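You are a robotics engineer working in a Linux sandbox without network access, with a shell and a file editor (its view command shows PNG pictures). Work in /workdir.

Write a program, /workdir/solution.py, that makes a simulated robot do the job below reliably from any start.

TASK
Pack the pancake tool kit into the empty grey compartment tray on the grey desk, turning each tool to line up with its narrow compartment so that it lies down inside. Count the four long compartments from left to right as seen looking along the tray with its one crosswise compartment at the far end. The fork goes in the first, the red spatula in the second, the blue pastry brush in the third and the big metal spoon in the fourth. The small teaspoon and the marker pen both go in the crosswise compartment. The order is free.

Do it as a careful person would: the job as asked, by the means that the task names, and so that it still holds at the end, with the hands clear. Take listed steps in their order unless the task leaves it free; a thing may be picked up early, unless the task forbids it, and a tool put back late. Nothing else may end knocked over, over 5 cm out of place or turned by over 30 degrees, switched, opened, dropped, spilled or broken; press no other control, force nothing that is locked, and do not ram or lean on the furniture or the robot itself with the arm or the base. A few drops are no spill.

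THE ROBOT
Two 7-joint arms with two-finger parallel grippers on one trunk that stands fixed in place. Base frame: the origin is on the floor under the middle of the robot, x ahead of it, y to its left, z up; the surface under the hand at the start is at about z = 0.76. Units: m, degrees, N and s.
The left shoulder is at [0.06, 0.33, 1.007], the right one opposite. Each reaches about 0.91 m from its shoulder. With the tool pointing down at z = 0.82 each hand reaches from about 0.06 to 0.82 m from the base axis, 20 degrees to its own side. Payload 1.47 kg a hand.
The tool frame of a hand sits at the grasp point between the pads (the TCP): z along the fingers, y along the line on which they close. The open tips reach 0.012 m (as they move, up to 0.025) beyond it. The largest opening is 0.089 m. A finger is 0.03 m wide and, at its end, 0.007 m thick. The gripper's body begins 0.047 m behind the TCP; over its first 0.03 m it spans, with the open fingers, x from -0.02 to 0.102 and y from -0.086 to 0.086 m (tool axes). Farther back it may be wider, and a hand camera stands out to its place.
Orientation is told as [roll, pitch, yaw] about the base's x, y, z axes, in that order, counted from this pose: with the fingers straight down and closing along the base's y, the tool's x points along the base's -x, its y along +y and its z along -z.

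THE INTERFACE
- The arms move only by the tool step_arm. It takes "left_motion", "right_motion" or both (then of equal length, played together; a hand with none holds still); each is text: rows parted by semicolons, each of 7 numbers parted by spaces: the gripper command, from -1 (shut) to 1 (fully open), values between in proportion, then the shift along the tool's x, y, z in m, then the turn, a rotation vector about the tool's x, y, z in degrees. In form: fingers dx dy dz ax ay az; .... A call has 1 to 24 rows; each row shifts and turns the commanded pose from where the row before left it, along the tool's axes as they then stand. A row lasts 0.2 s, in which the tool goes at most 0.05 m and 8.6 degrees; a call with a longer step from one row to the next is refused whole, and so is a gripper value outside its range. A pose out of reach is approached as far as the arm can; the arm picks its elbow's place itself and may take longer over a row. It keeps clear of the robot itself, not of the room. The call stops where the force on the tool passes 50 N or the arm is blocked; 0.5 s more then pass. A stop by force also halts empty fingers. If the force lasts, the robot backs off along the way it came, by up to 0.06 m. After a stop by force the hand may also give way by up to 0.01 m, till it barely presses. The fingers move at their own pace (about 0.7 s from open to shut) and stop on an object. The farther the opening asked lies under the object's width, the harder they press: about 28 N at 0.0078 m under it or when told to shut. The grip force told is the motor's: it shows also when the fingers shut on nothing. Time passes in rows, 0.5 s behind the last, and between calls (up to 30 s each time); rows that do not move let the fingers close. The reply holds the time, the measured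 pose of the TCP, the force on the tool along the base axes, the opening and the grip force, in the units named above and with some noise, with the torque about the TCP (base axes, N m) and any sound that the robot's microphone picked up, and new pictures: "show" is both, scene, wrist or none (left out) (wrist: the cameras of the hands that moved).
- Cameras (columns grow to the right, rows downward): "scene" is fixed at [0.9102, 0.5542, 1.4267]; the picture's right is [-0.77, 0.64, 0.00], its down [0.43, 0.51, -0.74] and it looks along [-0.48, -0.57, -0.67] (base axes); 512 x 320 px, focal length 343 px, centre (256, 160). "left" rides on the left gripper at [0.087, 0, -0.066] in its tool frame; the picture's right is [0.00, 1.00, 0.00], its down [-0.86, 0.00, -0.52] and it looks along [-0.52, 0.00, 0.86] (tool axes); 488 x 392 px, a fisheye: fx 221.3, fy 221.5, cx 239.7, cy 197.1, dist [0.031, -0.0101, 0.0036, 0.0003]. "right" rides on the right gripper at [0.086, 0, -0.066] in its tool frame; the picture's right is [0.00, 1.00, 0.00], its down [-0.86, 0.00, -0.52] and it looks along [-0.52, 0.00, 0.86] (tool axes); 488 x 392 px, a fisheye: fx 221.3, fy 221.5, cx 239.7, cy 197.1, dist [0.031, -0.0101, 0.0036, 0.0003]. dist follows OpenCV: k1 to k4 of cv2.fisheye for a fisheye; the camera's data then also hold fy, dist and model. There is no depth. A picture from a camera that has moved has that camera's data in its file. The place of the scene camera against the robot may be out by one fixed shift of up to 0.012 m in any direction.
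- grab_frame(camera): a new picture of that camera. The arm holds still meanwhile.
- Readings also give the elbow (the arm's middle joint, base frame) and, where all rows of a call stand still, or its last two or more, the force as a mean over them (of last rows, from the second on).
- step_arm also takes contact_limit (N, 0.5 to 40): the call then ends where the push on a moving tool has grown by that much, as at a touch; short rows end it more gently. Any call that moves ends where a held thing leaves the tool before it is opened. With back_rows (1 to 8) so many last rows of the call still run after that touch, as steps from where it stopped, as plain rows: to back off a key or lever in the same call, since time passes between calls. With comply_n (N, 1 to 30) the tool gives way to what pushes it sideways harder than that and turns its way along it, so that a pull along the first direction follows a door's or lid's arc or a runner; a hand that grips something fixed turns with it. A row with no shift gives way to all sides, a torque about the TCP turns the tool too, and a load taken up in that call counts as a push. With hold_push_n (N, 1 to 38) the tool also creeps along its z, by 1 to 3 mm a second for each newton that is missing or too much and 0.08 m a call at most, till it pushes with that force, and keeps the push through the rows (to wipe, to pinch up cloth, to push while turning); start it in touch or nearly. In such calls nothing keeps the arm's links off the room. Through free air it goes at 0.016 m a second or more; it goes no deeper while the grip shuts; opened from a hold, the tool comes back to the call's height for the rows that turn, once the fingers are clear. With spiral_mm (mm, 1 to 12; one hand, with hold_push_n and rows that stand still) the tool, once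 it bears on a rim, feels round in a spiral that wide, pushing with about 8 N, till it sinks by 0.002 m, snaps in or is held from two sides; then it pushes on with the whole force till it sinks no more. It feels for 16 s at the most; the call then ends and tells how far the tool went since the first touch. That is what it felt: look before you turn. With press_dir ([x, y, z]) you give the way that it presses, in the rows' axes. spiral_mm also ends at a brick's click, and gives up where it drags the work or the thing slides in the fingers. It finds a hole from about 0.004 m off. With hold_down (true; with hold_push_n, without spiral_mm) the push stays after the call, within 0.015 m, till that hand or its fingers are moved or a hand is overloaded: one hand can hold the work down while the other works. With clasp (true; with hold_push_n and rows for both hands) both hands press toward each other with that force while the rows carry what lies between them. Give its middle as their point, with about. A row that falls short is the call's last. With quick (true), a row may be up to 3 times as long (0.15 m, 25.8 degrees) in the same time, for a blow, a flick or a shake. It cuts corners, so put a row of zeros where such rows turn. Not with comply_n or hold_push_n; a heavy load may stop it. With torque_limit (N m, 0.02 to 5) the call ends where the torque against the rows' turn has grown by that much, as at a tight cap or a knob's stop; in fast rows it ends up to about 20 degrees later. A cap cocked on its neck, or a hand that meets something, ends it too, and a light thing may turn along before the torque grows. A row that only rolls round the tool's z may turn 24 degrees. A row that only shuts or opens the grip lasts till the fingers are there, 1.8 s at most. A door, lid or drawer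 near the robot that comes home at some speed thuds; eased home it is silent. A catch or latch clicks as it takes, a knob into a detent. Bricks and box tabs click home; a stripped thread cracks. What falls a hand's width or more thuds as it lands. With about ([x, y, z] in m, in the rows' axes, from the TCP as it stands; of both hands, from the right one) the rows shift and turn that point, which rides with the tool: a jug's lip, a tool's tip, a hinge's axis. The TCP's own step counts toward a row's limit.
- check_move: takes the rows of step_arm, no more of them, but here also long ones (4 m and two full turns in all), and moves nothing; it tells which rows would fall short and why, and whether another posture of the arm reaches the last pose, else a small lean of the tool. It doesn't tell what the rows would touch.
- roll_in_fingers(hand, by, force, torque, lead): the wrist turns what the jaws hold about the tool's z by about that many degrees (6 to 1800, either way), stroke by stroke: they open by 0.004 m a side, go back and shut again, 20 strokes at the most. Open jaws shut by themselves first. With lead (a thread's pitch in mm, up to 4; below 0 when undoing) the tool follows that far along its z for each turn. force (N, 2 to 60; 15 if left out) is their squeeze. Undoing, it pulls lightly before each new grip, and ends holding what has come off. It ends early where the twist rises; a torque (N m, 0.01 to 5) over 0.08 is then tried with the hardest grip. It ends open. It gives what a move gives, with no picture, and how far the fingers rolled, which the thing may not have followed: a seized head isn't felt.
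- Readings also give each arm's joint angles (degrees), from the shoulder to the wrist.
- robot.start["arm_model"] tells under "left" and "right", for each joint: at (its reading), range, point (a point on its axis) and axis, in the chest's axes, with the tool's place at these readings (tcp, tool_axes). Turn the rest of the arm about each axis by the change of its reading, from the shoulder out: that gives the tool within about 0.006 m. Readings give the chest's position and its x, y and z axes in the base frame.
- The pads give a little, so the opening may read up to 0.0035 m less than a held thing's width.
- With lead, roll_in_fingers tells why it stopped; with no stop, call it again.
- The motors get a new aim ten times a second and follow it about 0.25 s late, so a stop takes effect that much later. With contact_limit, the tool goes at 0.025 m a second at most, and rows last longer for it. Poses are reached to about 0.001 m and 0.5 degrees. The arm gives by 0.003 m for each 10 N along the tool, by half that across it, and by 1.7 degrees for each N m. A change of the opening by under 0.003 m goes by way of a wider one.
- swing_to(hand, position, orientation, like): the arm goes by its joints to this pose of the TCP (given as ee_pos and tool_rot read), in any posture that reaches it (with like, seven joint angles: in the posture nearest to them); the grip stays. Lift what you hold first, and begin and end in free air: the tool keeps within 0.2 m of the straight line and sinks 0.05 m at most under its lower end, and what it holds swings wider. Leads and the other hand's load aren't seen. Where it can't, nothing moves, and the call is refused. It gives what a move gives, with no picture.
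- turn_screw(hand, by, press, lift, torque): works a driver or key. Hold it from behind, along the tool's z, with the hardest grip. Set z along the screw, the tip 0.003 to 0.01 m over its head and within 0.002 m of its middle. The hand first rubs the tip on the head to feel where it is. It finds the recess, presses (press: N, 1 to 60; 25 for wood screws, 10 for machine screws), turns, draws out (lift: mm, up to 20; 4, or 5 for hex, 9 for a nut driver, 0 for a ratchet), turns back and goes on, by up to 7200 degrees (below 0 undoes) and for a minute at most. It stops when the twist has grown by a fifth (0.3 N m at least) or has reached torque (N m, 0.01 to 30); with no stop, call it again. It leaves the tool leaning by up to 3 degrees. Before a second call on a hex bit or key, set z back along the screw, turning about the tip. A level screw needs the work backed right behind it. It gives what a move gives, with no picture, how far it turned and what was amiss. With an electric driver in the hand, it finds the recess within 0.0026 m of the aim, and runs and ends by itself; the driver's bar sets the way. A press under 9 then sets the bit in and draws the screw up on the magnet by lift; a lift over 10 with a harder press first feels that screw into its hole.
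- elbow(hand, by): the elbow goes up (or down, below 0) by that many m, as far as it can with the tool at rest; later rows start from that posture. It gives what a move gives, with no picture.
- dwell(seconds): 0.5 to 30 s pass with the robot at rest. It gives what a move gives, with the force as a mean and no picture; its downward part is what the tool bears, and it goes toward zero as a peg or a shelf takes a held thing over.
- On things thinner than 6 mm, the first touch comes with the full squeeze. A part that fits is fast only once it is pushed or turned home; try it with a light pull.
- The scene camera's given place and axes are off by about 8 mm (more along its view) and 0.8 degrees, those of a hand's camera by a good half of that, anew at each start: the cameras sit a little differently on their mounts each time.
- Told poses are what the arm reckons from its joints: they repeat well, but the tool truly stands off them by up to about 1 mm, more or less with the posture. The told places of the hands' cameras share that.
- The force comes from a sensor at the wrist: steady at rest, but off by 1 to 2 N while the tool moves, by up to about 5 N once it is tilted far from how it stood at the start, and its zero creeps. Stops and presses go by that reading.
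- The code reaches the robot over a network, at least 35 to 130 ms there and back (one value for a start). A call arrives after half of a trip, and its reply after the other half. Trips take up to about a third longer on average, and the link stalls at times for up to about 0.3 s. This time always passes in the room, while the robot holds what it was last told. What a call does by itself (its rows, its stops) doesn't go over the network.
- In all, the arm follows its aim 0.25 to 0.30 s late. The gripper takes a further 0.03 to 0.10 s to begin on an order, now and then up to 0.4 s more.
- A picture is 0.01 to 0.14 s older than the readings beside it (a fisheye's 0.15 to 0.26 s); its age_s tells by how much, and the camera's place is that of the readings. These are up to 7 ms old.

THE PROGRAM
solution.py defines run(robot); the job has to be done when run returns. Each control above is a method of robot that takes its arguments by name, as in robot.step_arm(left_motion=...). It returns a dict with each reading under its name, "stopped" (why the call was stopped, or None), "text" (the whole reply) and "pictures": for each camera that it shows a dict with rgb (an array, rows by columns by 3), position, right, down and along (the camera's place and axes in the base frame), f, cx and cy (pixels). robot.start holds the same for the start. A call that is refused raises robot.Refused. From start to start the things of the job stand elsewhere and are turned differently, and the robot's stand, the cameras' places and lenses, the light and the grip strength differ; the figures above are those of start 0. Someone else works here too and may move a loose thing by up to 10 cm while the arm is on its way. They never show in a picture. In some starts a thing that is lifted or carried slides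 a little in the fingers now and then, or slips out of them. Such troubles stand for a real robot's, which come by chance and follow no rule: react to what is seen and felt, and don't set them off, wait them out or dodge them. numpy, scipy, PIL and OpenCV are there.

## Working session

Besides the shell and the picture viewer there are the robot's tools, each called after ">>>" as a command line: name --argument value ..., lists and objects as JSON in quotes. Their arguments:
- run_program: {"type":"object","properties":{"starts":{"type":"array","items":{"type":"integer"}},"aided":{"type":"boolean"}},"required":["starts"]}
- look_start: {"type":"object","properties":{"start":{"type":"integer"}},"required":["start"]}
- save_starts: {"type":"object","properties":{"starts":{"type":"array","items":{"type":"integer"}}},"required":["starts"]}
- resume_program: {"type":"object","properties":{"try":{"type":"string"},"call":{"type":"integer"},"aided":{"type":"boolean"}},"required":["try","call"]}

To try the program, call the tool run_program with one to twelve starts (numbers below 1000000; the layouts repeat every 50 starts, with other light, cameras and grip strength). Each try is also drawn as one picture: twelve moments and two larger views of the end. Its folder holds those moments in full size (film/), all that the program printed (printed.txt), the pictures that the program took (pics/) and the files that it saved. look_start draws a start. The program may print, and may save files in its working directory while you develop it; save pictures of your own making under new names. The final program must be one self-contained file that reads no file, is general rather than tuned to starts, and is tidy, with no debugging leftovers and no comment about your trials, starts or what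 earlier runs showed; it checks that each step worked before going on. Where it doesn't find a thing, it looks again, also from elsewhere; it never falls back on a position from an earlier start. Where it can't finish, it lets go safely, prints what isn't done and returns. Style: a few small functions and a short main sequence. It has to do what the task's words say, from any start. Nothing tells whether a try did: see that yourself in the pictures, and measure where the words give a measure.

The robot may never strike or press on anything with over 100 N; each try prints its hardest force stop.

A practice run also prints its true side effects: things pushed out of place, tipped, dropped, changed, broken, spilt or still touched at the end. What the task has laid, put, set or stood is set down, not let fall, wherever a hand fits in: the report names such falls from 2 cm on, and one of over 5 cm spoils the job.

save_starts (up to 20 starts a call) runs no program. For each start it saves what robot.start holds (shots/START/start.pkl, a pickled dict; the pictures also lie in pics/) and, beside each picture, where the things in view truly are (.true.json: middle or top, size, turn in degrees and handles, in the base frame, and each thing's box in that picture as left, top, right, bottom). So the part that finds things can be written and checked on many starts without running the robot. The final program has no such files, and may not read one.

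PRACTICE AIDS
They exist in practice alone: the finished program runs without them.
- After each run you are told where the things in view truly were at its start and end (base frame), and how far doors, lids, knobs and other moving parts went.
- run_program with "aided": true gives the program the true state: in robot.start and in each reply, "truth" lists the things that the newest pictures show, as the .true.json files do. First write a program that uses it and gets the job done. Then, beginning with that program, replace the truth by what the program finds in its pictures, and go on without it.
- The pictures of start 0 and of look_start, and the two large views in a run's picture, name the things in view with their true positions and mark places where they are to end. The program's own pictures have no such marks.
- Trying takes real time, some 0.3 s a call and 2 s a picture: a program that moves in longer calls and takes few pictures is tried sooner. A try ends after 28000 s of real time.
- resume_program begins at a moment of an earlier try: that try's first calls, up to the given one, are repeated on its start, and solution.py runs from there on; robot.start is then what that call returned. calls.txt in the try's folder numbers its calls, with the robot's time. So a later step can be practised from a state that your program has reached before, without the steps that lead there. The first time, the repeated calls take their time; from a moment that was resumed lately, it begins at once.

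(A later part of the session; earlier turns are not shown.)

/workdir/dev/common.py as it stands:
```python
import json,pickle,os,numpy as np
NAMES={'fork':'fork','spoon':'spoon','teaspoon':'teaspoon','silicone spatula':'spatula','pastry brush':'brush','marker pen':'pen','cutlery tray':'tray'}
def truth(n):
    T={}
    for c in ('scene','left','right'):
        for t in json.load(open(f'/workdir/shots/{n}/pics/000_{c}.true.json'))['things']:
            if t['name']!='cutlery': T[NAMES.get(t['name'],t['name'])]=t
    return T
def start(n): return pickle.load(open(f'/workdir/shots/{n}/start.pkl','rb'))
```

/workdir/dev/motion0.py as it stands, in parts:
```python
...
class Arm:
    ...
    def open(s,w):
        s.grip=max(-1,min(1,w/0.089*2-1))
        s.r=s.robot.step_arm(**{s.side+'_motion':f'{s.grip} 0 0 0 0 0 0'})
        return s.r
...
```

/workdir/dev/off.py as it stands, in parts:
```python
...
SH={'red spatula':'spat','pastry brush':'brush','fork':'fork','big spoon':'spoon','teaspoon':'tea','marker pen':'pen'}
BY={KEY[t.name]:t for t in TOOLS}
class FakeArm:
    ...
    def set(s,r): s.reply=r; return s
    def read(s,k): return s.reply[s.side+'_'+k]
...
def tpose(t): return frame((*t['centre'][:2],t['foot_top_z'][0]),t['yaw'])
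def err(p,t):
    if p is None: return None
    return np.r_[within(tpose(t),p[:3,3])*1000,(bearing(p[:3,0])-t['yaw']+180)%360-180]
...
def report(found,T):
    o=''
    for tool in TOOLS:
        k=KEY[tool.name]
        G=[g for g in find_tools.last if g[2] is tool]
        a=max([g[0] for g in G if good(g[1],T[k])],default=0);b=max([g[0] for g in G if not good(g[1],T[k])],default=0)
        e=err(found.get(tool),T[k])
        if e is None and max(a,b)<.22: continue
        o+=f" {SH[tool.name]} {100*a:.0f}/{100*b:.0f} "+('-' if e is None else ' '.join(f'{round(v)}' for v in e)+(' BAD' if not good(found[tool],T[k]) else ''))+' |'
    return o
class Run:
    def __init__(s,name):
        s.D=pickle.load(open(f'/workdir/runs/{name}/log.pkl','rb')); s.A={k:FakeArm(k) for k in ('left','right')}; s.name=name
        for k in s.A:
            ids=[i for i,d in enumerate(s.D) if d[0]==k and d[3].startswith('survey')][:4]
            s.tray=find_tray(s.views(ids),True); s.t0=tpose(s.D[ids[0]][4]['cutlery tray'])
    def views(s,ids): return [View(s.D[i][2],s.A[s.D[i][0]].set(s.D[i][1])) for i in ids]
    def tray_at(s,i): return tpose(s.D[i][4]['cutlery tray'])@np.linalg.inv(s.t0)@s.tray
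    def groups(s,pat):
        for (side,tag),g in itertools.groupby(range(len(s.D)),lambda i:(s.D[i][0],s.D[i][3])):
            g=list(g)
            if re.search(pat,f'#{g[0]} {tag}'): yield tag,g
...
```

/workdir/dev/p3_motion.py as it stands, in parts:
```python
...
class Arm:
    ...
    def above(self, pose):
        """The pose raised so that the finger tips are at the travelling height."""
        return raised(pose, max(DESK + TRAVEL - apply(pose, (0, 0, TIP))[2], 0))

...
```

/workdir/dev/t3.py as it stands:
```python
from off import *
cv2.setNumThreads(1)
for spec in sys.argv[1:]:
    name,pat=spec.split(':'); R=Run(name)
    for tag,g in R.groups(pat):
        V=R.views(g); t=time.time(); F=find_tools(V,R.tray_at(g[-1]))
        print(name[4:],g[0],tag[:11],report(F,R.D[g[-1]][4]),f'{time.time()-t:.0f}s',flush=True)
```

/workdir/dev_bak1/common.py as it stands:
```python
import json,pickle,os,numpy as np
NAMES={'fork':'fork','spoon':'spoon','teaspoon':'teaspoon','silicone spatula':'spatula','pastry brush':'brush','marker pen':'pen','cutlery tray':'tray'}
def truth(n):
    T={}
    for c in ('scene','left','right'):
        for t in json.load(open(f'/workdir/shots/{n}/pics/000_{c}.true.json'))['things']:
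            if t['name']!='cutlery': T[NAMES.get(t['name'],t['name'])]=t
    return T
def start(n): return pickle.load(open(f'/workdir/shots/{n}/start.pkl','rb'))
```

View /tmp/m0.png

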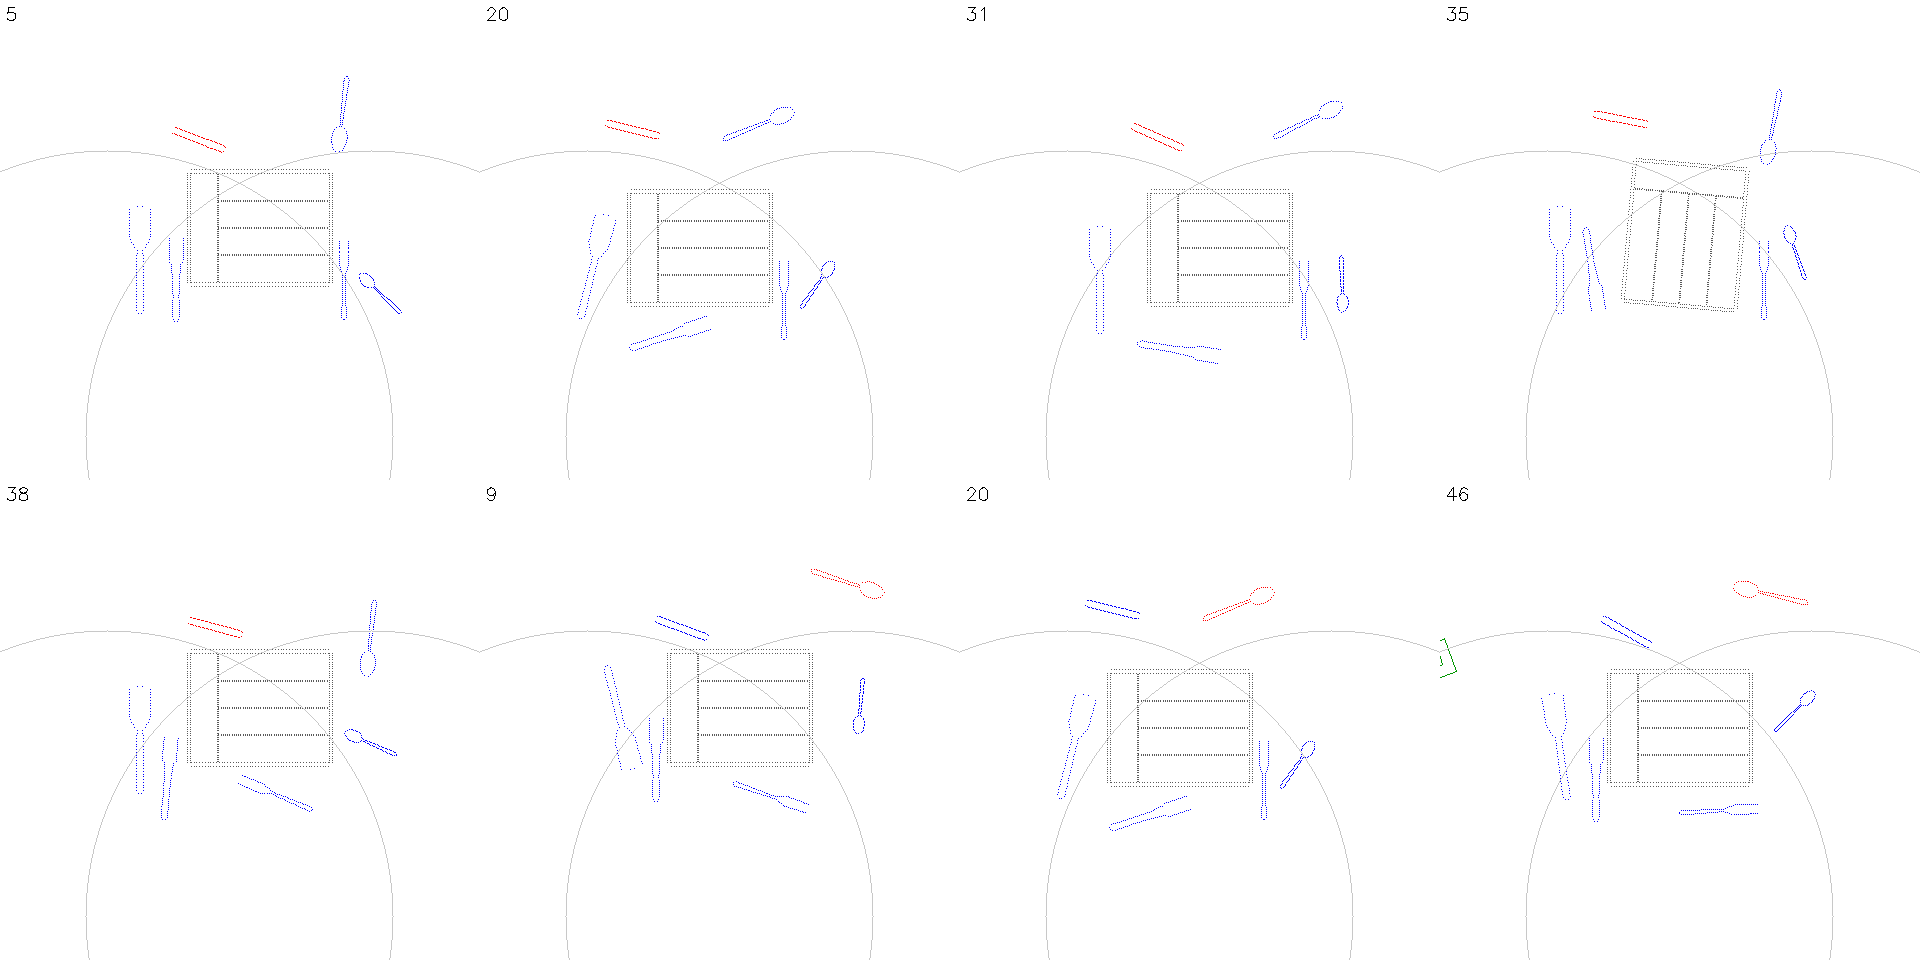

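```bash
cd /workdir; cat > dev/p1_models.py <<'E'
"""Pack the six pancake tools into their compartments of the cutlery tray.

Poses are 4x4 matrices in the base frame. A tool's frame lies on the surface
under its middle, with x running from the handle to the head. The tray's frame
lies on the desk, with y pointing at the crosswise compartment.
"""
import itertools
from collections import namedtuple

import cv2
import numpy as np
from scipy import ndimage, optimize
from scipy.spatial.transform import Rotation

MM = 0.001
DESK = 0.76                                  # height of the desk top
FLOOR, DIVIDER, RIM = 0.004, 0.047, 0.05     # heights of the tray above the desk
OPEN = 0.089                                 # widest opening of the fingers
TIP = 0.025                                  # finger tips beyond the TCP
RELEASE = 0.008                              # how far the fingers part to let go
CAMERA = np.array([0.087, 0, -0.066])        # a hand's camera in its tool frame
TRAVEL = 0.09                                # height of the finger tips on the way
CELL = 0.003                                 # grid pitch of the searches
DOWN = np.diag([-1.0, 1.0, -1.0, 1.0])       # a hand that points straight down
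RANDOM = np.random.default_rng(0)


# ------------------------------------------------------------------ geometry

def frame(xyz=(0, 0, 0), yaw=0.0, roll=0.0, pitch=0.0):
    """A pose at xyz, turned about its own z, x and y axes in that order."""
    pose = np.eye(4)
    pose[:3, :3] = Rotation.from_euler("ZXY", [yaw, roll, pitch], degrees=True).as_matrix()
    pose[:3, 3] = xyz
    return pose


def nudged(pose, change):
    """The pose shifted along its own x, y and z in mm and turned by yaw, roll and pitch."""
    return pose @ frame(np.multiply(change[:3], MM), *change[3:])


def raised(pose, by):
    return frame((0, 0, by)) @ pose


def apply(pose, points):
    return np.asarray(points) @ pose[:3, :3].T + pose[:3, 3]


def within(pose, points):
    """Base-frame points in the pose's own frame."""
    return (np.asarray(points) - pose[:3, 3]) @ pose[:3, :3]


def apart(pose, other):
    """How far two poses differ: their distance, plus their turn as seen 0.1 m out."""
    return np.linalg.norm((pose - other) * (0.07, 0.07, 0.07, 1))


def bearing(vector):
    return np.degrees(np.arctan2(vector[1], vector[0]))


def ramp(value, zero, one):
    return np.clip((value - zero) / (one - zero), 0, 1)


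# ---------------------------------------------------------------- the things

Part = namedtuple("Part", "colour inside around")
Slot = namedtuple("Slot", "x y yaw")         # middle of a compartment in the tray
Walls = namedtuple("Walls", "points across half")


class Tool:
    """A tool's shape, colours, places to grip it and compartment; lengths are given in mm.

    outline: rows of (x, half width, height); colours: (colour, from x, to x) of
    the handle and of the head; grips: x of the grips, best first; berths: rows of
    (shift along, shift across, turn) from the compartment's middle, best first.
    """

    def __init__(self, name, outline, colours, grips, slot, berths):
        self.name, self.slot, self.berths = name, slot, berths
        self.outline, self.grips = np.multiply(outline, MM), np.multiply(grips, MM)
        self.end, neck = self.outline[-1, 0], colours[1][1] * MM
        self.metal = colours[0][0] == "metal"
        self.parts = [self.part(*row) for row in colours]
        self.handle, self.head = self.sides(-self.end, neck), self.sides(neck, self.end)
        self.edge = np.vstack(self.sides(-self.end, self.end)) + (0, 0, 5 * MM)

    def half(self, x):
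        return np.interp(x, self.outline[:, 0], self.outline[:, 1])

    def height(self, x):
        return np.interp(x, self.outline[:, 0], self.outline[:, 2])

    def gap(self, points):
        """How far points in the tool's frame lie outside its outline, seen from above."""
        x, y = points.T[:2]
        return np.hypot(np.maximum(abs(y) - self.half(x), 0), np.maximum(abs(x) - self.end, 0))

    def sides(self, first, last):
        """Points along both sides of a stretch of the tool, closer together where it tapers."""
        x = np.linspace(first, last, 500)
        length = np.cumsum(np.hypot(np.gradient(x), 3 * np.gradient(self.half(x))))
        x = np.interp(np.linspace(0, length[-1], 48), length, x)
        return np.array([np.c_[x, side * self.half(x), self.height(x)] for side in (-1, 1)])

    def part(self, colour, first, last):
        """Points spread over a stretch of the tool and over a band around it."""
        x = np.arange(first, last, 0.11) * MM
        points = np.c_[x, (np.arange(len(x)) * 0.618034 % 1 - 0.5) * 0.075, self.height(x)]
        gap = self.gap(points)
        near, far = (1 * MM, 9 * MM) if self.metal else (0, 6 * MM)
        return Part(colour, points[gap <= near], points[(gap > near) & (gap < far)])


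CROSSWISE = Slot(0, 0.138, 0)
ROOMY = [(0, 0, 0), (18, 0, 0), (-18, 0, 0)]
TOOLS = [
    Tool("fork",
         [(-97.5, 2, 2), (-92, 5.8, 2), (13, 2.7, 11), (26, 8, 8), (42, 12.4, 4), (60, 12, 4),
          (80, 11.7, 11), (97.5, 11, 21)],
         [("metal", -107, 18), ("shine", 18, 107)], (-10, -25, -40), Slot(-0.102, -0.033, 90), ROOMY),
    Tool("teaspoon",
         [(-70, 2, 2), (-65, 4.8, 2), (-20, 3.6, 7), (24, 2.3, 12), (30, 9.5, 11), (38, 13.3, 10),
          (47, 14.4, 10), (58, 12.5, 10), (66, 8, 10), (70, 2.5, 10)],
         [("metal", -79, 23), ("shine", 23, 79)], (0, -12, -25), CROSSWISE, [(-52, -6, -5), (52, 6, -5)]),
    Tool("big spoon",
         [(-94.5, 2, 2), (-88, 6.4, 2), (-26, 4.4, 8), (32, 2.6, 16), (35, 9, 15), (40, 13.8, 14),
          (50, 18, 13), (63, 19.5, 13), (78, 17, 13), (89, 11, 13), (94.5, 5, 13)],
         [("metal", -104, 30), ("shine", 30, 104)], (5, -10, -25, -40), Slot(0.102, -0.033, 90), ROOMY),
    Tool("red spatula",
         [(-133, 3, 8), (-130, 7.5, 8), (-124, 9, 8), (26, 7.3, 8), (28, 13, 7), (55, 25.5, 6),
          (126, 27, 5), (131, 20, 5), (133, 6, 5)],
         [("wood", -142, 26), ("red", 26, 142)], (0, -15, -30), Slot(-0.034, -0.033, 90), [(0, 0, 0)]),
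    Tool("pastry brush",
         [(-103, 3, 7), (-100, 6.5, 7), (-94, 8.3, 7), (-40, 7.4, 7), (0, 8.3, 7), (43, 12.3, 7),
          (45, 17.5, 7), (103, 17.5, 7)],
         [("wood", -112, 44), ("blue", 44, 112)], (-12, -27, -42, -60), Slot(0.034, -0.033, 90), ROOMY),
    Tool("marker pen",
         [(-67.5, 7.5, 9), (-60, 8.5, 9), (19, 8.5, 9), (20, 9, 9), (63, 8.5, 9), (67.5, 6, 9)],
         [("white", -61, 19), ("black", 19, 76)], (0, 15, -15, 30, -30), CROSSWISE,
         [(52, 2, -5), (-52, -2, -5)]),
]


def tray_walls():
    """Points along the tops of the tray's walls, with the way across each and its half width."""
    lines = [((x, -0.168), (x, 0.103), DIVIDER, 1 * MM) for x in (-0.068, 0, 0.068)]
    lines += [((-0.134, 0.105), (0.134, 0.105), DIVIDER, 1 * MM)]
    lines += [((x, -0.172), (x, 0.172), RIM, 4 * MM) for x in (-0.1414, 0.1414)]
    lines += [((-0.137, y), (0.137, y), RIM, 4 * MM) for y in (-0.1767, 0.1767)]
    rows = np.array([(x, y, height, a[0] == b[0], a[1] == b[1], 0, half)
                     for a, b, height, half in lines for x, y in np.linspace(a, b, 50)])
    return Walls(rows[:, :3], rows[:, 3:6], rows[:, 6:])


WALLS = tray_walls()
WALL_EDGES = np.vstack([WALLS.points + side * WALLS.half * WALLS.across for side in (-1, 1)])
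WALL, OUTSIDE = -1, 0
ZONES = np.pad(np.pad([[1, WALL, 2, WALL, 3, WALL, 4], [WALL] * 7, [5] * 7], 1, constant_values=WALL), 1)


def zone(points):
    """Over what points in the tray's frame lie: a compartment's number, WALL or OUTSIDE."""
    columns = (-0.147, -0.135, -0.071, -0.065, -0.003, 0.003, 0.065, 0.071, 0.135, 0.147)
    rows = (-0.182, -0.170, 0.102, 0.108, 0.170, 0.182)
    return ZONES[np.searchsorted(rows, points[..., 1]), np.searchsorted(columns, points[..., 0])]


def compartment(tool, tray):
    return tray @ frame((tool.slot.x, tool.slot.y, FLOOR), tool.slot.yaw)


def is_packed(tool, pose, tray):
    """Whether both ends of the tool lie down in its own compartment."""
    ends = within(compartment(tool, tray), apply(pose, [(-tool.end, 0, 0), (tool.end, 0, 0)]))
    return bool((abs(ends) < (0.145, 0.034, 0.022)).all())


E
cat > dev/p2_vision.py <<'E'
# ------------------------------------------------------------------ pictures

def blur(image, sigma):
    return cv2.GaussianBlur(np.float32(image), (0, 0), sigma)


def typical(image):
    """The median over the middle of a picture."""
    return np.median(image[20:260, 100:390], axis=(0, 1))


def lookup(image, pixels):
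    """The image's values at an array of (column, row); zero outside it."""
    places = np.float32(pixels).reshape(len(pixels), -1, 2)
    return cv2.remap(image, places, None, cv2.INTER_LINEAR).reshape(pixels.shape[:-1] + image.shape[2:])


def texture_maps(rgb, pixels_per_m):
    """Edges, as vectors up to 1 long at twice their normal's angle, and the spots where they criss-cross."""
    level = np.log(blur(rgb, 0.7) + 0.4 * typical(rgb))
    down, right = np.gradient(level - blur(level, 3), axis=(0, 1))
    edges = np.dstack([(right ** 2 - down ** 2).mean(2), 2 * (right * down).mean(2)])
    strength = np.linalg.norm(edges, axis=2)
    spot = 2 * MM * pixels_per_m
    jumble = np.sqrt(np.maximum(blur(strength, spot) - 1.05 * np.linalg.norm(blur(edges, spot), axis=2), 0))
    grain = typical(jumble)
    edges /= (0.5 * strength + blur(strength, 1.5) + 4 * typical(strength))[..., None]
    return np.float32(edges), ramp(jumble, 0.003 + 1.6 * grain, 0.02 + 3 * grain)


def colour_maps(rgb, pixels_per_m):
    """How much each pixel looks like each colour, from 0 to 1, plus its log brightness and its edge."""
    grey = cv2.cvtColor(rgb, cv2.COLOR_RGB2GRAY)
    level = np.log(blur(grey, 0.6) + 8)
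    fine, broad = (level - np.log(cv2.medianBlur(grey, int(span * pixels_per_m) | 1) + np.float32(8))
                   for span in (0.014, 0.07))
    channels = np.log(blur(rgb, 0.7) + 8)
    tint = channels[..., ::2] - channels[..., 1:2]
    red, blue = np.moveaxis(tint - typical(tint), 2, 0)
    neutral = 1 - cv2.dilate(ramp(np.hypot(red, blue), 0.2, 0.35), np.ones((7, 7)))
    grain = typical(abs(fine))
    metal = ramp(np.maximum(fine, -0.6 * fine), 0.015 + 2.5 * grain, 0.08 + 4 * grain)
    edges, sparkle = texture_maps(rgb, pixels_per_m)
    near_sparkle = ramp(blur(sparkle * neutral, 8 * MM * pixels_per_m), 0.02, 0.15)
    return {"red": ramp(red + 0.3 * blue, 0.3, 0.5),
            "wood": ramp(-blue, 0.1, 0.3) * ramp(red, 0, 0.1) * ramp(red, 0.65, 0.5),
            "blue": ramp(blue - red, 0.25, 0.5),
            "white": ramp(broad, 0.1, 0.35) * neutral,
            "black": ramp(-broad, 0.25, 0.55) * neutral,
            "metal": metal * neutral,
            "shine": (sparkle + metal * near_sparkle) / 2 * neutral,
            "line": ramp(fine, 0.015 + 2 * grain, 0.06 + 4 * grain) * neutral,
            "level": level, "edge": edges}


class View:
    """A picture from a hand's camera, whose place is corrected by the arm's mount error."""

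    def __init__(self, picture, arm):
        self.picture, self.arm, self.position = picture, arm, np.array(picture["position"])
        self.axes = np.array([picture["right"], picture["down"], picture["along"]])
        rgb = np.ascontiguousarray(picture["rgb"], np.uint8)
        self.maps = colour_maps(rgb, picture["f"] / max(self.position[2] - DESK, 0.1))
        rows, columns = np.indices(rgb.shape[:2])
        self.clear = np.float32((np.hypot(columns - picture["cx"], rows - picture["cy"]) < 238) & (rows < 300))
        for side in (-1, 1):
            finger = [(x, side * (arm.read("width") / 2 + out), z) for x in (-0.02, 0.024)
                      for out, z in ((-0.008, 0.032), (0.018, 0.032), (-0.008, -0.05), (0.07, -0.04))]
            self.blot(self.clear, apply(arm.pose, finger))

    def pixels(self, points):
        """Where base-frame points show in the fisheye picture."""
        mount, lens = self.arm.mount, self.picture
        rays = ((points - self.position) @ self.axes.T - mount[:3]) @ cv2.Rodrigues(mount[3:])[0]
        aside = np.hypot(rays[..., 0], rays[..., 1]) + 1e-9
        angle = np.arctan2(aside, rays[..., 2])
        scale = angle * np.polyval([*lens["dist"][::-1], 1], angle ** 2) / aside
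        return rays[..., :2] * scale[..., None] * (lens["f"], lens["fy"]) + (lens["cx"], lens["cy"])

    def blot(self, image, points):
        """Clear the part of a map that the points' hull covers."""
        cv2.fillConvexPoly(image, cv2.convexHull(np.int32(np.round(self.pixels(points)))), 0)

    def sees(self, points, tray=None):
        """How well points show: worse at a slant, not at all behind the hand or in line with a wall."""
        rays = self.position - points
        steepness = rays[..., 2] / np.linalg.norm(rays, axis=-1)
        weight = lookup(self.clear, self.pixels(points)) * ramp(steepness, 0.5, 0.85)
        if tray is None:
            return weight
        points, rays = within(tray, points), rays @ tray[:3, :3]
        crossed = zone(points + rays * (DIVIDER + MM - points[..., 2:]) / rays[..., 2:])
        return weight * (crossed != WALL) * ((crossed == zone(points)) | (points[..., 2] > DIVIDER))


def plan_view(views, colours, height, tray=None):
    """The views merged into top-down colour maps of the level plane at that height."""
    cameras = np.array([view.position for view in views])
    span = np.minimum(1.2 * (cameras[:, 2:] - DESK), 0.3)
    low, high = (cameras[:, :2] - span).min(0), (cameras[:, :2] + span).max(0)
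    x, y = np.mgrid[low[0]:high[0]:CELL / 2, low[1]:high[1]:CELL / 2]
    grid = np.dstack([x, y, np.full(x.shape, height)])
    maps, total = dict.fromkeys(colours, 0), 0.1
    for view in views:
        pixels, weight = view.pixels(grid), view.sees(grid, tray)
        total = total + weight
        maps = {colour: maps[colour] + weight * lookup(view.maps[colour], pixels) for colour in maps}
    return grid[::2, ::2], {colour: cv2.pyrDown(np.float32(maps[colour] / total)) for colour in maps}


def scan(parts, grid, maps, step):
    """Slide and turn a template over a plan view; gives the poses where it matches, best first."""
    reach = int(max(np.hypot(*part.around.T[:2]).max() for part in parts) / CELL) + 2
    best, best_yaw = np.zeros((2, *grid.shape[:2]))
    for yaw in range(0, 360, step):
        score = 1
        for part in parts:
            kernel = np.zeros((2 * reach + 1, 2 * reach + 1), np.float32)
            for points, sign in ((part.inside, 1), (part.around, -1)):
                cells = np.round(apply(frame(yaw=yaw), points).T[:2] / CELL).astype(int) + reach
                np.add.at(kernel, tuple(cells), sign / len(points))
            match = cv2.filter2D(maps[part.colour], -1, kernel, borderType=cv2.BORDER_CONSTANT)
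            score = score * np.sqrt(np.maximum(match, 0))
        best_yaw[score > best] = yaw
        best = np.maximum(best, score)
    peaks = (best == ndimage.maximum_filter(best, 11)) & (best > max(0.2 * best.max(), 0.02))
    return [frame(grid[peaks][k], best_yaw[peaks][k]) for k in np.argsort(-best[peaks])[:6]]


# ---------------------------------------------------------- finding the tray

def wall_marks(view, tray, reach):
    """Find the bright wall tops within reach of where they are expected.

    Gives for each wall point whether it is in view, whether it was found, its
    pixel, and the direction across the wall in the picture.
    """
    along = WALLS.across[:, [1, 0, 2]]
    offsets = np.arange(-reach - 8 * MM, reach + 8 * MM, 0.25 * MM)
    cuts = WALLS.points[:, None] + offsets[:, None] * WALLS.across[:, None]
    profile = np.mean([lookup(view.maps["level"], view.pixels(apply(tray, cuts + shift * along[:, None])))
                       for shift in np.linspace(-3, 3, 5) * MM], axis=0)
    soft = [ndimage.gaussian_filter1d(profile, sigma) for sigma in (4, 8, 14)]
    ridge = np.where(WALLS.half > 2 * MM, soft[1] - soft[2], soft[0] - soft[1]) * (abs(offsets) < reach)
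    offset = offsets[ridge.argmax(1)]
    marks = WALLS.points + offset[:, None] * WALLS.across
    pixels = view.pixels(apply(tray, marks))
    normals = (view.pixels(apply(tray, marks + MM * along)) - pixels)[:, ::-1] * (1, -1)
    visible = view.sees(apply(tray, marks)) > 0.1
    visible &= WALLS.across @ (visible @ WALLS.across) >= 20
    found = visible & (ridge.max(1) > 0.008) & (abs(offset) < reach - 0.5 * MM)
    return visible, found, pixels, normals / np.linalg.norm(normals, axis=1)[:, None]


def fit_tray(views, tray, calibrate=False):
    """Refine the tray's pose, and if asked the camera's mount; None if walls in view are missing."""
    arm, mount = views[0].arm, views[0].arm.mount

    def errors(change):
        arm.mount = change[3:] if calibrate else mount
        walls = apply(tray @ frame((*change[:2], 0), np.degrees(change[2])), WALLS.points)
        misses = [((view.pixels(walls) - pixels) * normals).sum(1)[found]
                  for view, (_, found, pixels, normals) in zip(views, marks)]
        return np.concatenate([*misses, 30 * change])

    for reach in (0.014, 0.007, 0.003, 0.002):
        marks = [wall_marks(view, tray, reach) for view in views]
        guess = np.r_[0, 0, 0, arm.mount] if calibrate else np.zeros(3)
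        change = optimize.least_squares(errors, guess, loss="soft_l1", f_scale=0.3).x
        tray = tray @ frame((*change[:2], 0), np.degrees(change[2]))
    visible, found = (np.sum([mark[k] for mark in marks], axis=0) @ WALLS.across for k in (0, 1))
    fits = (found >= 0.5 * visible).all()
    fit_tray.last = found[:2], visible[:2]  #DEV
    arm.mount = change[3:] if fits and calibrate else mount
    return tray if fits else None


def find_tray(views):
    """The tray's pose, or None; its walls, seen from several sides, also calibrate the camera's mount."""
    parts = []
    for way in (0, 1):
        points, across = (rows[WALLS.across[:, way] > 0] for rows in WALLS[:2])
        parts.append(Part("line", np.vstack([points + k * MM * across for k in range(-4, 5)]),
                          np.vstack([points + k * MM * across for k in (-22, -18, -14, 14, 18, 22)])))
    guesses = scan(parts, *plan_view(views, ["line"], DESK + DIVIDER), 3)
    fits = (fit_tray(views, raised(guess, -DIVIDER), calibrate=True) for guess in guesses[:3])
    return next((tray for tray in fits if tray is not None), None)


# --------------------------------------------------------- finding the tools

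def likeness(tool, pose, changes, views, tray):
    """How well the tool's colours and outline match the views, for each of many small nudges of its pose."""
    nearby = np.array([pose] + [nudged(pose, change) for change in np.eye(6)])
    blend = np.float32(np.c_[1 - changes.sum(1), changes])

    def mean(colour, points, if_hidden=0.0):
        places = np.array([apply(near, points) for near in nearby])
        total = seen = 0
        for view in views:
            pixels, weight = np.float32(view.pixels(places)), np.float32(view.sees(places[0], tray))
            values = lookup(view.maps[colour], np.tensordot(blend, pixels, 1))
            if colour == "edge":
                run = np.gradient(pixels[0], axis=-2)
                turned = values.view(np.complex64)[..., 0] * np.exp(2j * np.arctan2(run[..., 0], run[..., 1]))
                values = turned.real - 0.3 * abs(turned.imag)
            total, seen = total + np.tensordot(values, weight, weight.ndim), seen + weight.sum()
        hidden = max(0.4 * weight.size - seen, 0)
        return (total + if_hidden * hidden) / (seen + hidden)

    cues = [mean(part.colour, part.inside) - mean(part.colour, part.around, 0.25) for part in tool.parts]
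    cues += [mean("edge", stretch) for stretch in (*tool.handle, *np.split(tool.head, 3, axis=1))]
    likeness.last = np.array(cues)[:, 0]  #DEV
    positive = np.logaddexp(0, 30 * np.array(cues, float)) / 30
    return np.exp(np.average(np.log(positive), axis=0, weights=(1, 3, 1, 1, 2, 2, 2) if tool.metal else (3, 3, 1, 1, 1, 1, 1)))


def fit_tool(tool, pose, views, tray, spread):
    """Search ever closer around a pose, with nudges of about spread at first; gives (score, pose)."""
    scatter = np.diag(np.square(spread))
    for count, hopeless in ((600, 0.09), (300, 0.13), (300, 0.16), (200, 0), (200, 0), (200, 0)):
        changes = np.vstack([np.zeros(6), RANDOM.multivariate_normal(np.zeros(6), scatter, count)])
        scores = likeness(tool, pose, changes, views, tray)
        best = changes[np.argsort(-scores)[:15]]
        pose, scatter = nudged(pose, best[0]), 0.2 * scatter + np.cov(best.T)
        if scores.max() < hopeless:
            break
    return scores.max(), pose


def rests(tool, guess, views, tray):
    """The ways in which a tool seen at a guess may lie, as (pose, is flat): flat, or propped on walls."""
    camera = np.mean([view.position for view in views], axis=0)
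    if len(views) > 2:
        camera = guess[:3, 3] + (0, 0, 1)
    rays = apply(guess, [(-tool.end, 0, 0), (tool.end, 0, 0)]) - camera
    inside = zone(within(tray, apply(guess, tool.edge))) != OUTSIDE
    propped = [(0.05, 0.05), (0, 0.05), (0.05, 0), (0, 0.085), (0.085, 0)]
    for heights in [(FLOOR * (inside.mean() > 0.5),) * 2] + propped * bool(inside.any()):
        tail, head = camera + rays * ((DESK + 8 * MM + np.array(heights) - camera[2]) / rays[:, 2])[:, None]
        slope = np.degrees(np.arcsin((tail - head)[2] / (2 * tool.end)))
        yield frame((tail + head) / 2 - (0, 0, 8 * MM), bearing(head - tail), pitch=slope), heights not in propped


def plausible(tool, pose, views, tray):
    """Whether a tool at this pose is in plain view and neither cuts through a wall nor floats."""
    points = apply(pose, tool.edge * (0.97, 0.5, 1))
    local = within(tray, points)
    zones = zone(local)
    low = set(zones[local[:, 2] < DIVIDER - 0.012]) - {WALL}
    borne = local[:, 2].min() < 0.03 or WALL in zones
    return sum(view.sees(points, tray).mean() for view in views) > 0.7 and len(low) <= 1 and borne


def candidates(tools, views, tray, known):
    """Fitted (merit, tool, pose); lying flat and lying where the tool was last seen add to the merit."""
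    colours = {part.colour for tool in tools for part in tool.parts}
    for height, count in ((0, 4), (DIVIDER, 1)):
        plan = plan_view(views, colours, DESK + height + 8 * MM, tray)
        for tool in tools:
            for guess in scan(tool.parts, *plan, 6)[:count]:
                for rest, flat in rests(tool, guess, views, tray):
                    spread = (4, 2.5, 0, 2.5, 0, 0) if flat else (6, 2.5, 5, 2.5, 0, 4)
                    score, pose = fit_tool(tool, rest, views, tray, spread)
                    expected = tool in known and apart(known[tool], pose) < 0.02
                    find_tools.last.append((score, pose, tool, likeness.last, flat))  #DEV
                    yield score * (1 + 0.15 * flat + 0.2 * expected), tool, pose


def find_tools(tools, views, tray, known):
    """The poses of those of the tools that the views show; what one tool explains is blotted out."""
    found = {}
    find_tools.last = []  #DEV
    for metal, least in ((False, 0.42), (True, 0.2)):
        group = [tool for tool in tools if tool.metal == metal]
        for _, tool, pose in sorted(candidates(group, views, tray, known), key=lambda fit: -fit[0]):
            if (tool not in found and plausible(tool, pose, views, tray)
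                    and likeness(tool, pose, np.zeros((1, 6)), views, tray) > least):
                found[tool] = pose
                for view, part, colour in itertools.product(views, tool.parts, ("metal", "shine")):
                    view.blot(view.maps[colour], apply(pose, part.inside * (1.05, 1.3, 1)))
    return found


E
python - <<'E'
s=open('dev/off.py').read()
s=s.replace('find_tray(s.views(ids),True)','find_tray(s.views(ids))')
s=s.replace("' '.join(f'{round(v)}' for v in e)+","' '.join(f'{round(v)}' for v in e)+(f' p{np.degrees(np.arcsin(found[tool][2,0])):.0f}' if abs(found[tool][2,0])>1e-6 else '')+").replace("if e is None and max(a,b)<.22: continue","if e is None and a<.15: continue")
open('dev/off.py','w').write(s)
s=open('dev/t3.py').read()
s=s.replace('F=find_tools(V,R.tray_at(g[-1]))','tr=fit_tray(V,R.tray_at(g[-1])); F=find_tools(TOOLS,V,R.tray_at(g[-1]),{})').replace("tag[:11],","tag[:11],err(tr,R.D[g[-1]][4]['cutlery tray'])[[0,1,3]] if tr is not None else fit_tray.last,")
open('dev/t3.py','w').write(s)
E
export OMP_NUM_THREADS=1; P='survey|close|check (fo|te|sp|ma)'; python dev/t3.py "006_start0:$P" "006_start7:$P" > /tmp/a.txt & python dev/t3.py "006_start3:$P" "006_start25:$P" >/tmp/b.txt; wait; cat /tmp/a.txt /tmp/b.txt
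```

```text
start0 0 survey [-0.7  1.2  0.1]  fork 27/17 -3 2 0 0 | tea 24/16 -1 1 0 -1 | spoon 29/16 1 1 0 0 | pen 61/34 8 2 0 -1 | 17s
start0 4 survey [-0.7  0.8  0. ]  spoon 28/9 - | spat 70/8 0 0 0 0 | brush 61/0 -3 1 0 0 | pen 57/36 1 2 0 0 | 16s
start0 8 close silic [0.1 1.1 0.3]  spat 76/8 0 0 0 0 | brush 66/0 -1 0 0 -1 | 5s
start0 15 close pastr [-0.3  0.7  0.1]  brush 68/6 0 0 0 0 | 5s
start0 22 close marke [-0.4  1.1 -0.3]  fork 0/21 344 375 0 -92 BAD | pen 63/30 1 2 0 -1 | 5s
start0 28 check marke [-0.4  0.   0. ]  fork 0/28 73 372 7 -11 p24 BAD | spat 34/31 - | brush 57/53 - | pen 56/32 -2 -1 26 -3 p33 | 6s
start0 29 close fork [-1.   1.1  0.1]  fork 39/23 0 1 0 0 | tea 31/9 1 0 0 -3 | spat 67/49 0 -1 0 0 | 6s
start0 35 check fork [-0.6 -1.2  0. ]  fork 32/25 1 1 0 0 | spat 57/44 4 0 0 0 | brush 42/49 0 1 0 1 | 6s
start0 36 close teasp [-2.6 12.7  0.8]  tea 33/10 -1 1 0 -1 | 5s
start0 42 check teasp [0.3 0.5 0. ]  fork 41/32 9 0 0 -2 p15 | tea 26/22 4 -2 0 5 | spat 54/42 - | brush 34/32 - | pen 63/50 4 2 0 0 | 8s
start0 43 close spoon [-0.5  0.5  0.1]  spoon 29/4 1 2 0 -2 | 5s
start0 49 check spoon [-0.9 -2.7  0.1]  tea 0/32 -162 134 42 -85 p30 BAD | spoon 30/14 - | spat 40/41 - | brush 64/54 1 -1 0 0 | 7s
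start7 0 survey [-0.3 -0.2 -0.3]  fork 29/22 -1 1 0 0 | tea 32/20 3 1 0 4 | spoon 30/16 2 -1 0 1 | pen 57/36 2 1 0 0 | 20s
start7 4 survey [-1.3 -0.7 -0.4]  spoon 19/8 - | spat 72/7 1 0 0 0 | brush 62/0 -1 1 0 0 | pen 60/31 1 1 0 -1 | 17s
start7 8 close silic [-0.6 -1.1 -0.3]  spat 71/7 0 0 0 0 | brush 59/0 -1 0 0 -1 | 9s
start7 15 close pastr [-0.7 -1.1 -0.4]  spat 66/63 1 -1 0 -2 | brush 68/0 0 1 0 0 | 9s
start7 22 close marke [-0.3 -0.2 -0.3]  pen 66/5 1 1 0 0 | 5s
start7 28 check marke [-0.9  0.1 -0.4]  tea 0/22 -86 -264 35 -89 p-54 BAD | spat 56/43 - | brush 65/39 - | pen 55/27 1 1 0 0 | 9s
start7 29 close fork [ 0.3  0.3 -0.4]  fork 35/23 0 0 0 1 | tea 33/11 1 1 0 2 | brush 49/48 22 -42 53 28 p-27 BAD | 10s
start7 34 close fork [ 0.2  0.2 -0.4]  fork 36/24 -1 0 0 1 | tea 38/14 1 2 0 3 | brush 50/53 12 -29 38 21 p-21 BAD | 9s
start7 40 check fork (array([152.,   1.]), array([157.,  27.]))  fork 43/31 0 1 0 0 | spat 54/49 3 4 18 -6 p-17 | brush 60/59 2 -1 0 -2 | 7s
start7 41 close teasp [ -0.4 -14.7  -0.4]  tea 28/12 -1 -1 0 1 | 5s
start7 47 check teasp [-0.9 -0.2 -0.4]  fork 34/32 - | tea 29/24 0 5 0 -5 | spat 62/43 3 1 2 -1 p4 | brush 23/11 - | 7s
start7 48 close spoon [-0.3 -0.2 -0.3]  spoon 39/15 3 1 0 -1 | 4s
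start7 54 check spoon [ 0.4 -1.1 -0.3]  spoon 31/24 3 0 0 0 | spat 48/38 - | brush 65/58 0 1 0 0 | 7s
start3 0 survey [-0.   0.5  0. ]  fork 33/25 1 1 0 -1 | tea 33/25 0 -1 0 1 | spoon 26/24 2 1 0 0 | pen 37/36 - | 14s
start3 4 survey [-0.4  0.1  0. ]  fork 34/29 1 1 0 0 | spoon 29/18 2 0 0 1 | spat 71/9 0 -1 0 0 | brush 62/0 1 0 0 0 | pen 59/33 2 1 0 0 | 16s
start3 8 close silic [0.1 0.7 0.4]  spat 75/8 -1 0 0 0 | brush 66/0 -1 0 0 0 | 9s
start3 15 close pastr [-0.2  0.4  0.2]  brush 71/0 -1 0 0 0 | 5s
start3 22 close marke [-0.6  3.4  0.1]  pen 68/16 0 1 0 0 | 4s
start3 28 check marke [-0.7 -0.2  0.1]  spat 37/35 - | brush 29/13 - | pen 62/13 0 1 3 -1 | 5s
start3 29 close fork [ 0.1 -3.1 -0.1]  fork 30/22 -2 -1 0 0 | spat 40/38 - | brush 18/31 - | 7s
start3 35 check fork [ 0.  -0.4 -0.1]  fork 41/31 3 -1 35 1 p-30 | spat 67/65 3 1 0 0 | brush 63/61 0 4 6 12 p16 BAD | 7s
start3 36 close teasp [-1.1  1.   0.1]  tea 32/15 0 0 0 -1 | spat 41/38 - | 7s
start3 41 close teasp [-1.  -0.4  0.1]  fork 26/29 6 0 0 1 | spat 63/42 1 -2 0 -1 | brush 56/0 1 2 0 0 | pen 51/45 -2 2 3 -2 | 15s
start3 47 check teasp [-0.4 -0.7  0.1]  tea 42/19 2 -2 3 0 | spat 32/31 - | brush 74/63 27 -4 24 -5 p19 BAD | pen 68/69 0 1 3 0 | 10s
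start3 48 close spoon [-0.   0.5  0. ]  spoon 32/9 1 2 0 2 | 6s
start3 53 close spoon [0.  0.4 0.1]  spoon 38/18 3 1 0 0 | brush 49/55 - | 7s
start3 58 close spoon [-0.3  7.6  0. ]  spoon 44/14 2 -2 0 0 | brush 62/63 3 2 0 1 | 9s
start25 0 survey [-0.6  0.4 -0.1]  fork 29/21 -2 0 0 -1 | tea 33/21 -1 0 0 0 | spoon 32/17 0 1 0 -1 | 15s
start25 4 survey [-0.5  0.8 -0. ]  spat 72/0 0 0 0 -1 | brush 57/5 1 0 0 0 | pen 60/40 2 3 0 0 | 14s
start25 8 close silic [-0.5  0.1  0. ]  spat 73/20 0 0 0 -1 | brush 46/5 - | 5s
start25 15 close pastr [-0.6  0.4 -0.1]  brush 70/0 -1 0 0 0 | 5s
start25 22 close marke [-0.1 -0.2 -0. ]  brush 33/32 - | pen 59/37 1 1 0 0 | 7s
start25 28 check marke [-0.6 -0.1 -0.1]  fork 0/21 -48 429 34 14 p22 BAD | spat 33/26 - | brush 60/54 - | pen 59/30 -2 0 27 -2 p29 | 6s
start25 29 close fork [-0.8  0.4 -0.1]  fork 35/13 -1 1 0 -1 | tea 25/13 - | spat 33/31 - | 5s
start25 35 check fork [ 0.2 -0.5 -0.1]  tea 22/14 - | spat 62/56 4 0 0 0 | brush 48/50 0 2 0 1 | 5s
start25 36 close teasp [ 0.4  2.  -0.1]  tea 32/9 0 0 0 -1 | 5s
start25 39 close teasp [ 0.4  1.3 -0.2]  tea 31/12 -1 1 0 -2 | 7s
start25 42 close teasp [ 0.4  1.4 -0.2]  tea 35/14 0 0 0 -1 | 8s
start25 45 close spoon [-0.6  0.4 -0.1]  spoon 31/6 0 1 0 -1 | 7s
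start25 50 close spoon [-0.6  0.4 -0.1]  spoon 32/5 1 -1 6 -4 | 7s
start25 56 check spoon [-0.6 -0.9 -0.1]  spoon 28/7 1 1 6 -1 | spat 38/33 - | brush 65/60 1 -1 0 0 | 10s
```

```bash
cd /workdir; python - <<'E'
s=open('dev/p2_vision.py').read()
s=s.replace('''    borne = local[:, 2].min() < 0.03 or WALL in zones
''','''    borne = local[:, 2].max() < 0.04 or any(abs(local[zones == WALL, 2] - RIM - 0.008) < 0.016)
''')
s=s.replace("(visible @ WALLS.across) >= 20","(visible @ WALLS.across) >= 45")
s=s.replace("((0, 4), (DIVIDER, 1))","((0, 4), (DIVIDER, 2))")
open('dev/p2_vision.py','w').write(s)
E
cat > dev/t7.py <<'E'
from off import *
np.set_printoptions(precision=2)
R=Run('006_start3'); g=[41,42]; V=R.views(g); tray=R.tray_at(41); T=R.D[42][4]; tool=BY['teaspoon']
print(fit_tool(tool,tpose(T['teaspoon']),V,tray,(6, 2.5, 5, 2.5, 0, 4))[0],likeness.last)
for h in (0,DIVIDER):
    for q in scan(tool.parts,*plan_view(V,['metal','shine'],DESK+h+.008,tray),6): print(h,err(q,T['teaspoon']))
F=find_tools(TOOLS,V,tray,{}); print(report(F,T))
np.set_printoptions(precision=1)
for name in ('006_start0','006_start3','006_start7','006_start25'):
    R=Run(name)
    for tag,g in R.groups('hover'):
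        i=g[0]; k=tag[6:]; tool=BY[k]; A=R.A[R.D[i][0]]
        if A.set(R.D[i][1]).read('width')<.002: continue
        h0=A.set(R.D[i-1][1]).pose; V=R.views([i]); h1=A.pose
        exp=h1@np.linalg.inv(h0)@tpose(R.D[i-1][4][k]); t=R.D[i][4][k]
        t0=time.time(); s,p=fit_tool(tool,nudged(exp,(2,0,0,0,0,0)),V,None,(2,.7,2,.7,0,2))
        V[0].blot(V[0].clear,apply(p,tool.edge*(1,1.2,1))); tr=fit_tray(V,R.tray_at(i))
        print(name[4:],SH[tool.name],round(s,2),'true-exp',within(exp,t['centre'])*1000-(0,0,t['size'][2]*500),t['tilt'],'fit-exp',within(exp,p[:3,3])*1000,np.degrees(Rotation.from_matrix(exp[:3,:3].T@p[:3,:3]).as_rotvec())[1:],'tray',None if tr is None else within(R.tray_at(i),tr[:3,3])[:2]*1000,*fit_tray.last,round(time.time()-t0,1))
E
OMP_NUM_THREADS=1 python dev/t7.py
```

```text
0.33610670742264276 [0.37 0.49 0.31 0.33 0.3  0.26 0.27]
0 [-168.18  -19.38  -36.     45.  ]
0 [-145.08    4.38  -36.     45.  ]
0 [ -50.83 -141.43  -36.    147.  ]
0 [-87.89   8.25 -36.   177.  ]
0 [ -16.3  -165.53  -36.    141.  ]
0 [ 16.59   8.57 -36.     3.  ]
0.047 [ 0.6  -1.64 11.    3.  ]
0.047 [-122.21  -10.28   11.   -135.  ]
0.047 [ -22.18 -129.89   11.    147.  ]
0.047 [-61.69   2.47  11.   171.  ]
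0.047 [-107.12  -72.69   11.    153.  ]
0.047 [-73.23  31.12  11.    33.  ]
 fork 28/30 3 1 0 0 | tea 32/19 0 -1 4 0 p-3 | spat 63/35 1 -2 0 -1 | brush 56/9 1 2 0 0 | pen 51/45 -2 2 3 -2 |
start0 spat 0.02 true-exp [ 0.2 -0.3 -0.3] 1 fit-exp [-0.3 -0.7  1.9] [-0.4 -0.6] tray [0. 0.] [0. 0.] [0. 0.] 0.1
start0 brush 0.49 true-exp [-0.7  0.2 -0.3] 1 fit-exp [-0.9 -0.7  1.4] [1.7 0.2] tray [-0.3  4.2] [81.  0.] [81.  0.] 0.1
start0 pen 0.01 true-exp [0.1 0.5 0.4] 7 fit-exp [ 3.8  1.1 -1.8] [-1.1  0.4] tray [0. 0.] [0. 0.] [0. 0.] 0.1
start0 fork 0.15 true-exp [-0.7 -0.3 -0.2] 0 fit-exp [-1.9 -0.1 -1.5] [4.1 0.3] tray [0.6 0.8] [95.  0.] [95.  0.] 0.1
start0 tea 0.07 true-exp [-1.4  1.4  0.8] 3 fit-exp [-1.8  0.3  2.3] [1.6 0. ] tray [  0.5 -11.6] [52.  0.] [52.  0.] 0.1
start0 spoon 0.09 true-exp [-0.3 -0.8  1. ] 12 fit-exp [ 0.3 -0.3 -3.9] [-3.5 -0.3] tray [ 0.1 -1.9] [85.  0.] [86.  0.] 0.1
start3 spat 0.02 true-exp [ 0.8 -0.1  0.6] 1 fit-exp [ 1.8 -0.2  4.1] [ 0.3 -0.2] tray [ -1.4 -47.1] [54.  0.] [55.  0.] 0.1
start3 brush 0.02 true-exp [-0.8  0.2  0.6] 0 fit-exp [-4.3  0.4 -1.9] [2.2 0.2] tray [-1.7  5.3] [91.  0.] [91.  0.] 0.1
start3 pen 0.02 true-exp [ 0.3 -0.3  0.1] 2 fit-exp [ 0.7 -1.  -2.8] [-4.3  0.9] tray [-0.8 -0.7] [89. 55.] [89. 55.] 0.1
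start3 fork 0.12 true-exp [ 0.3 -0.4 -0.2] 0 fit-exp [ 0.  -1.6  1.1] [5.7 0.1] tray [ 0.4 -0.4] [72.  0.] [72.  0.] 0.1
start3 tea 0.11 true-exp [-0.9 -0.   2.7] 11 fit-exp [-2.8 -1.5  2.2] [0.5 1. ] tray [-0.4 -7.2] [47.  0.] [56.  0.] 0.1
start7 spat 0.02 true-exp [-0.8 -0.1  1. ] 0 fit-exp [ 1.4 -0.4  4.3] [-0.6  0.2] tray [-0.6  0.8] [47.  0.] [47.  0.] 0.2
start7 brush 0.51 true-exp [-0.8 -0.6  0.7] 0 fit-exp [-0.4 -0.1  0.6] [-2.8  0.1] tray [ -0.8 -52.4] [77.  0.] [79.  0.] 0.1
start7 pen 0.02 true-exp [ 0.1 -0.8  0.1] 1 fit-exp [ 1.7  0.1 -3.2] [-2.4  0.1] tray [-0.6  0.8] [49.  0.] [50.  0.] 0.1
start7 fork 0.1 true-exp [-0.4 -0.4 -1.9] 7 fit-exp [-0.2 -0.5 -3.6] [ 1.8 -0.1] tray [1.  0.4] [79.  0.] [79.  0.] 0.2
start7 tea 0.01 true-exp [-0.7 -1.   0.2] 1 fit-exp [-0.3 -0.9 -0.1] [-1.4  0.5] tray [-0.9  0.2] [80. 50.] [80. 50.] 0.2
start7 spoon 0.01 true-exp [-0.2 -0.1 -0.5] 5 fit-exp [-2.7  0.2 -2.8] [-1.  -0.3] tray [0.7 0.2] [79.  0.] [80.  0.] 0.2
start25 spat 0.02 true-exp [0.  0.8 0.9] 1 fit-exp [1.9 1.1 4.1] [-1.1 -0.6] tray [1.1 3.4] [45.  0.] [45.  0.] 0.1
start25 brush 0.48 true-exp [-0.4 -1.   0.7] 0 fit-exp [-0.3 -0.3  1.6] [-1.6  0.1] tray [0.8 5.5] [84.  0.] [85.  0.] 0.2
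start25 pen 0.02 true-exp [0.4 0.4 0.9] 14 fit-exp [ 1.   0.4 -1.6] [-2.6  0.8] tray [0.6 0.4] [52.  0.] [53.  0.] 0.1
start25 spoon 0.07 true-exp [-1.4  1.1  6.5] 18 fit-exp [ 0.2  0.2 -1.2] [-1.7  0.2] tray [-0.2 -3.8] [59.  0.] [61.  0.] 0.1
```

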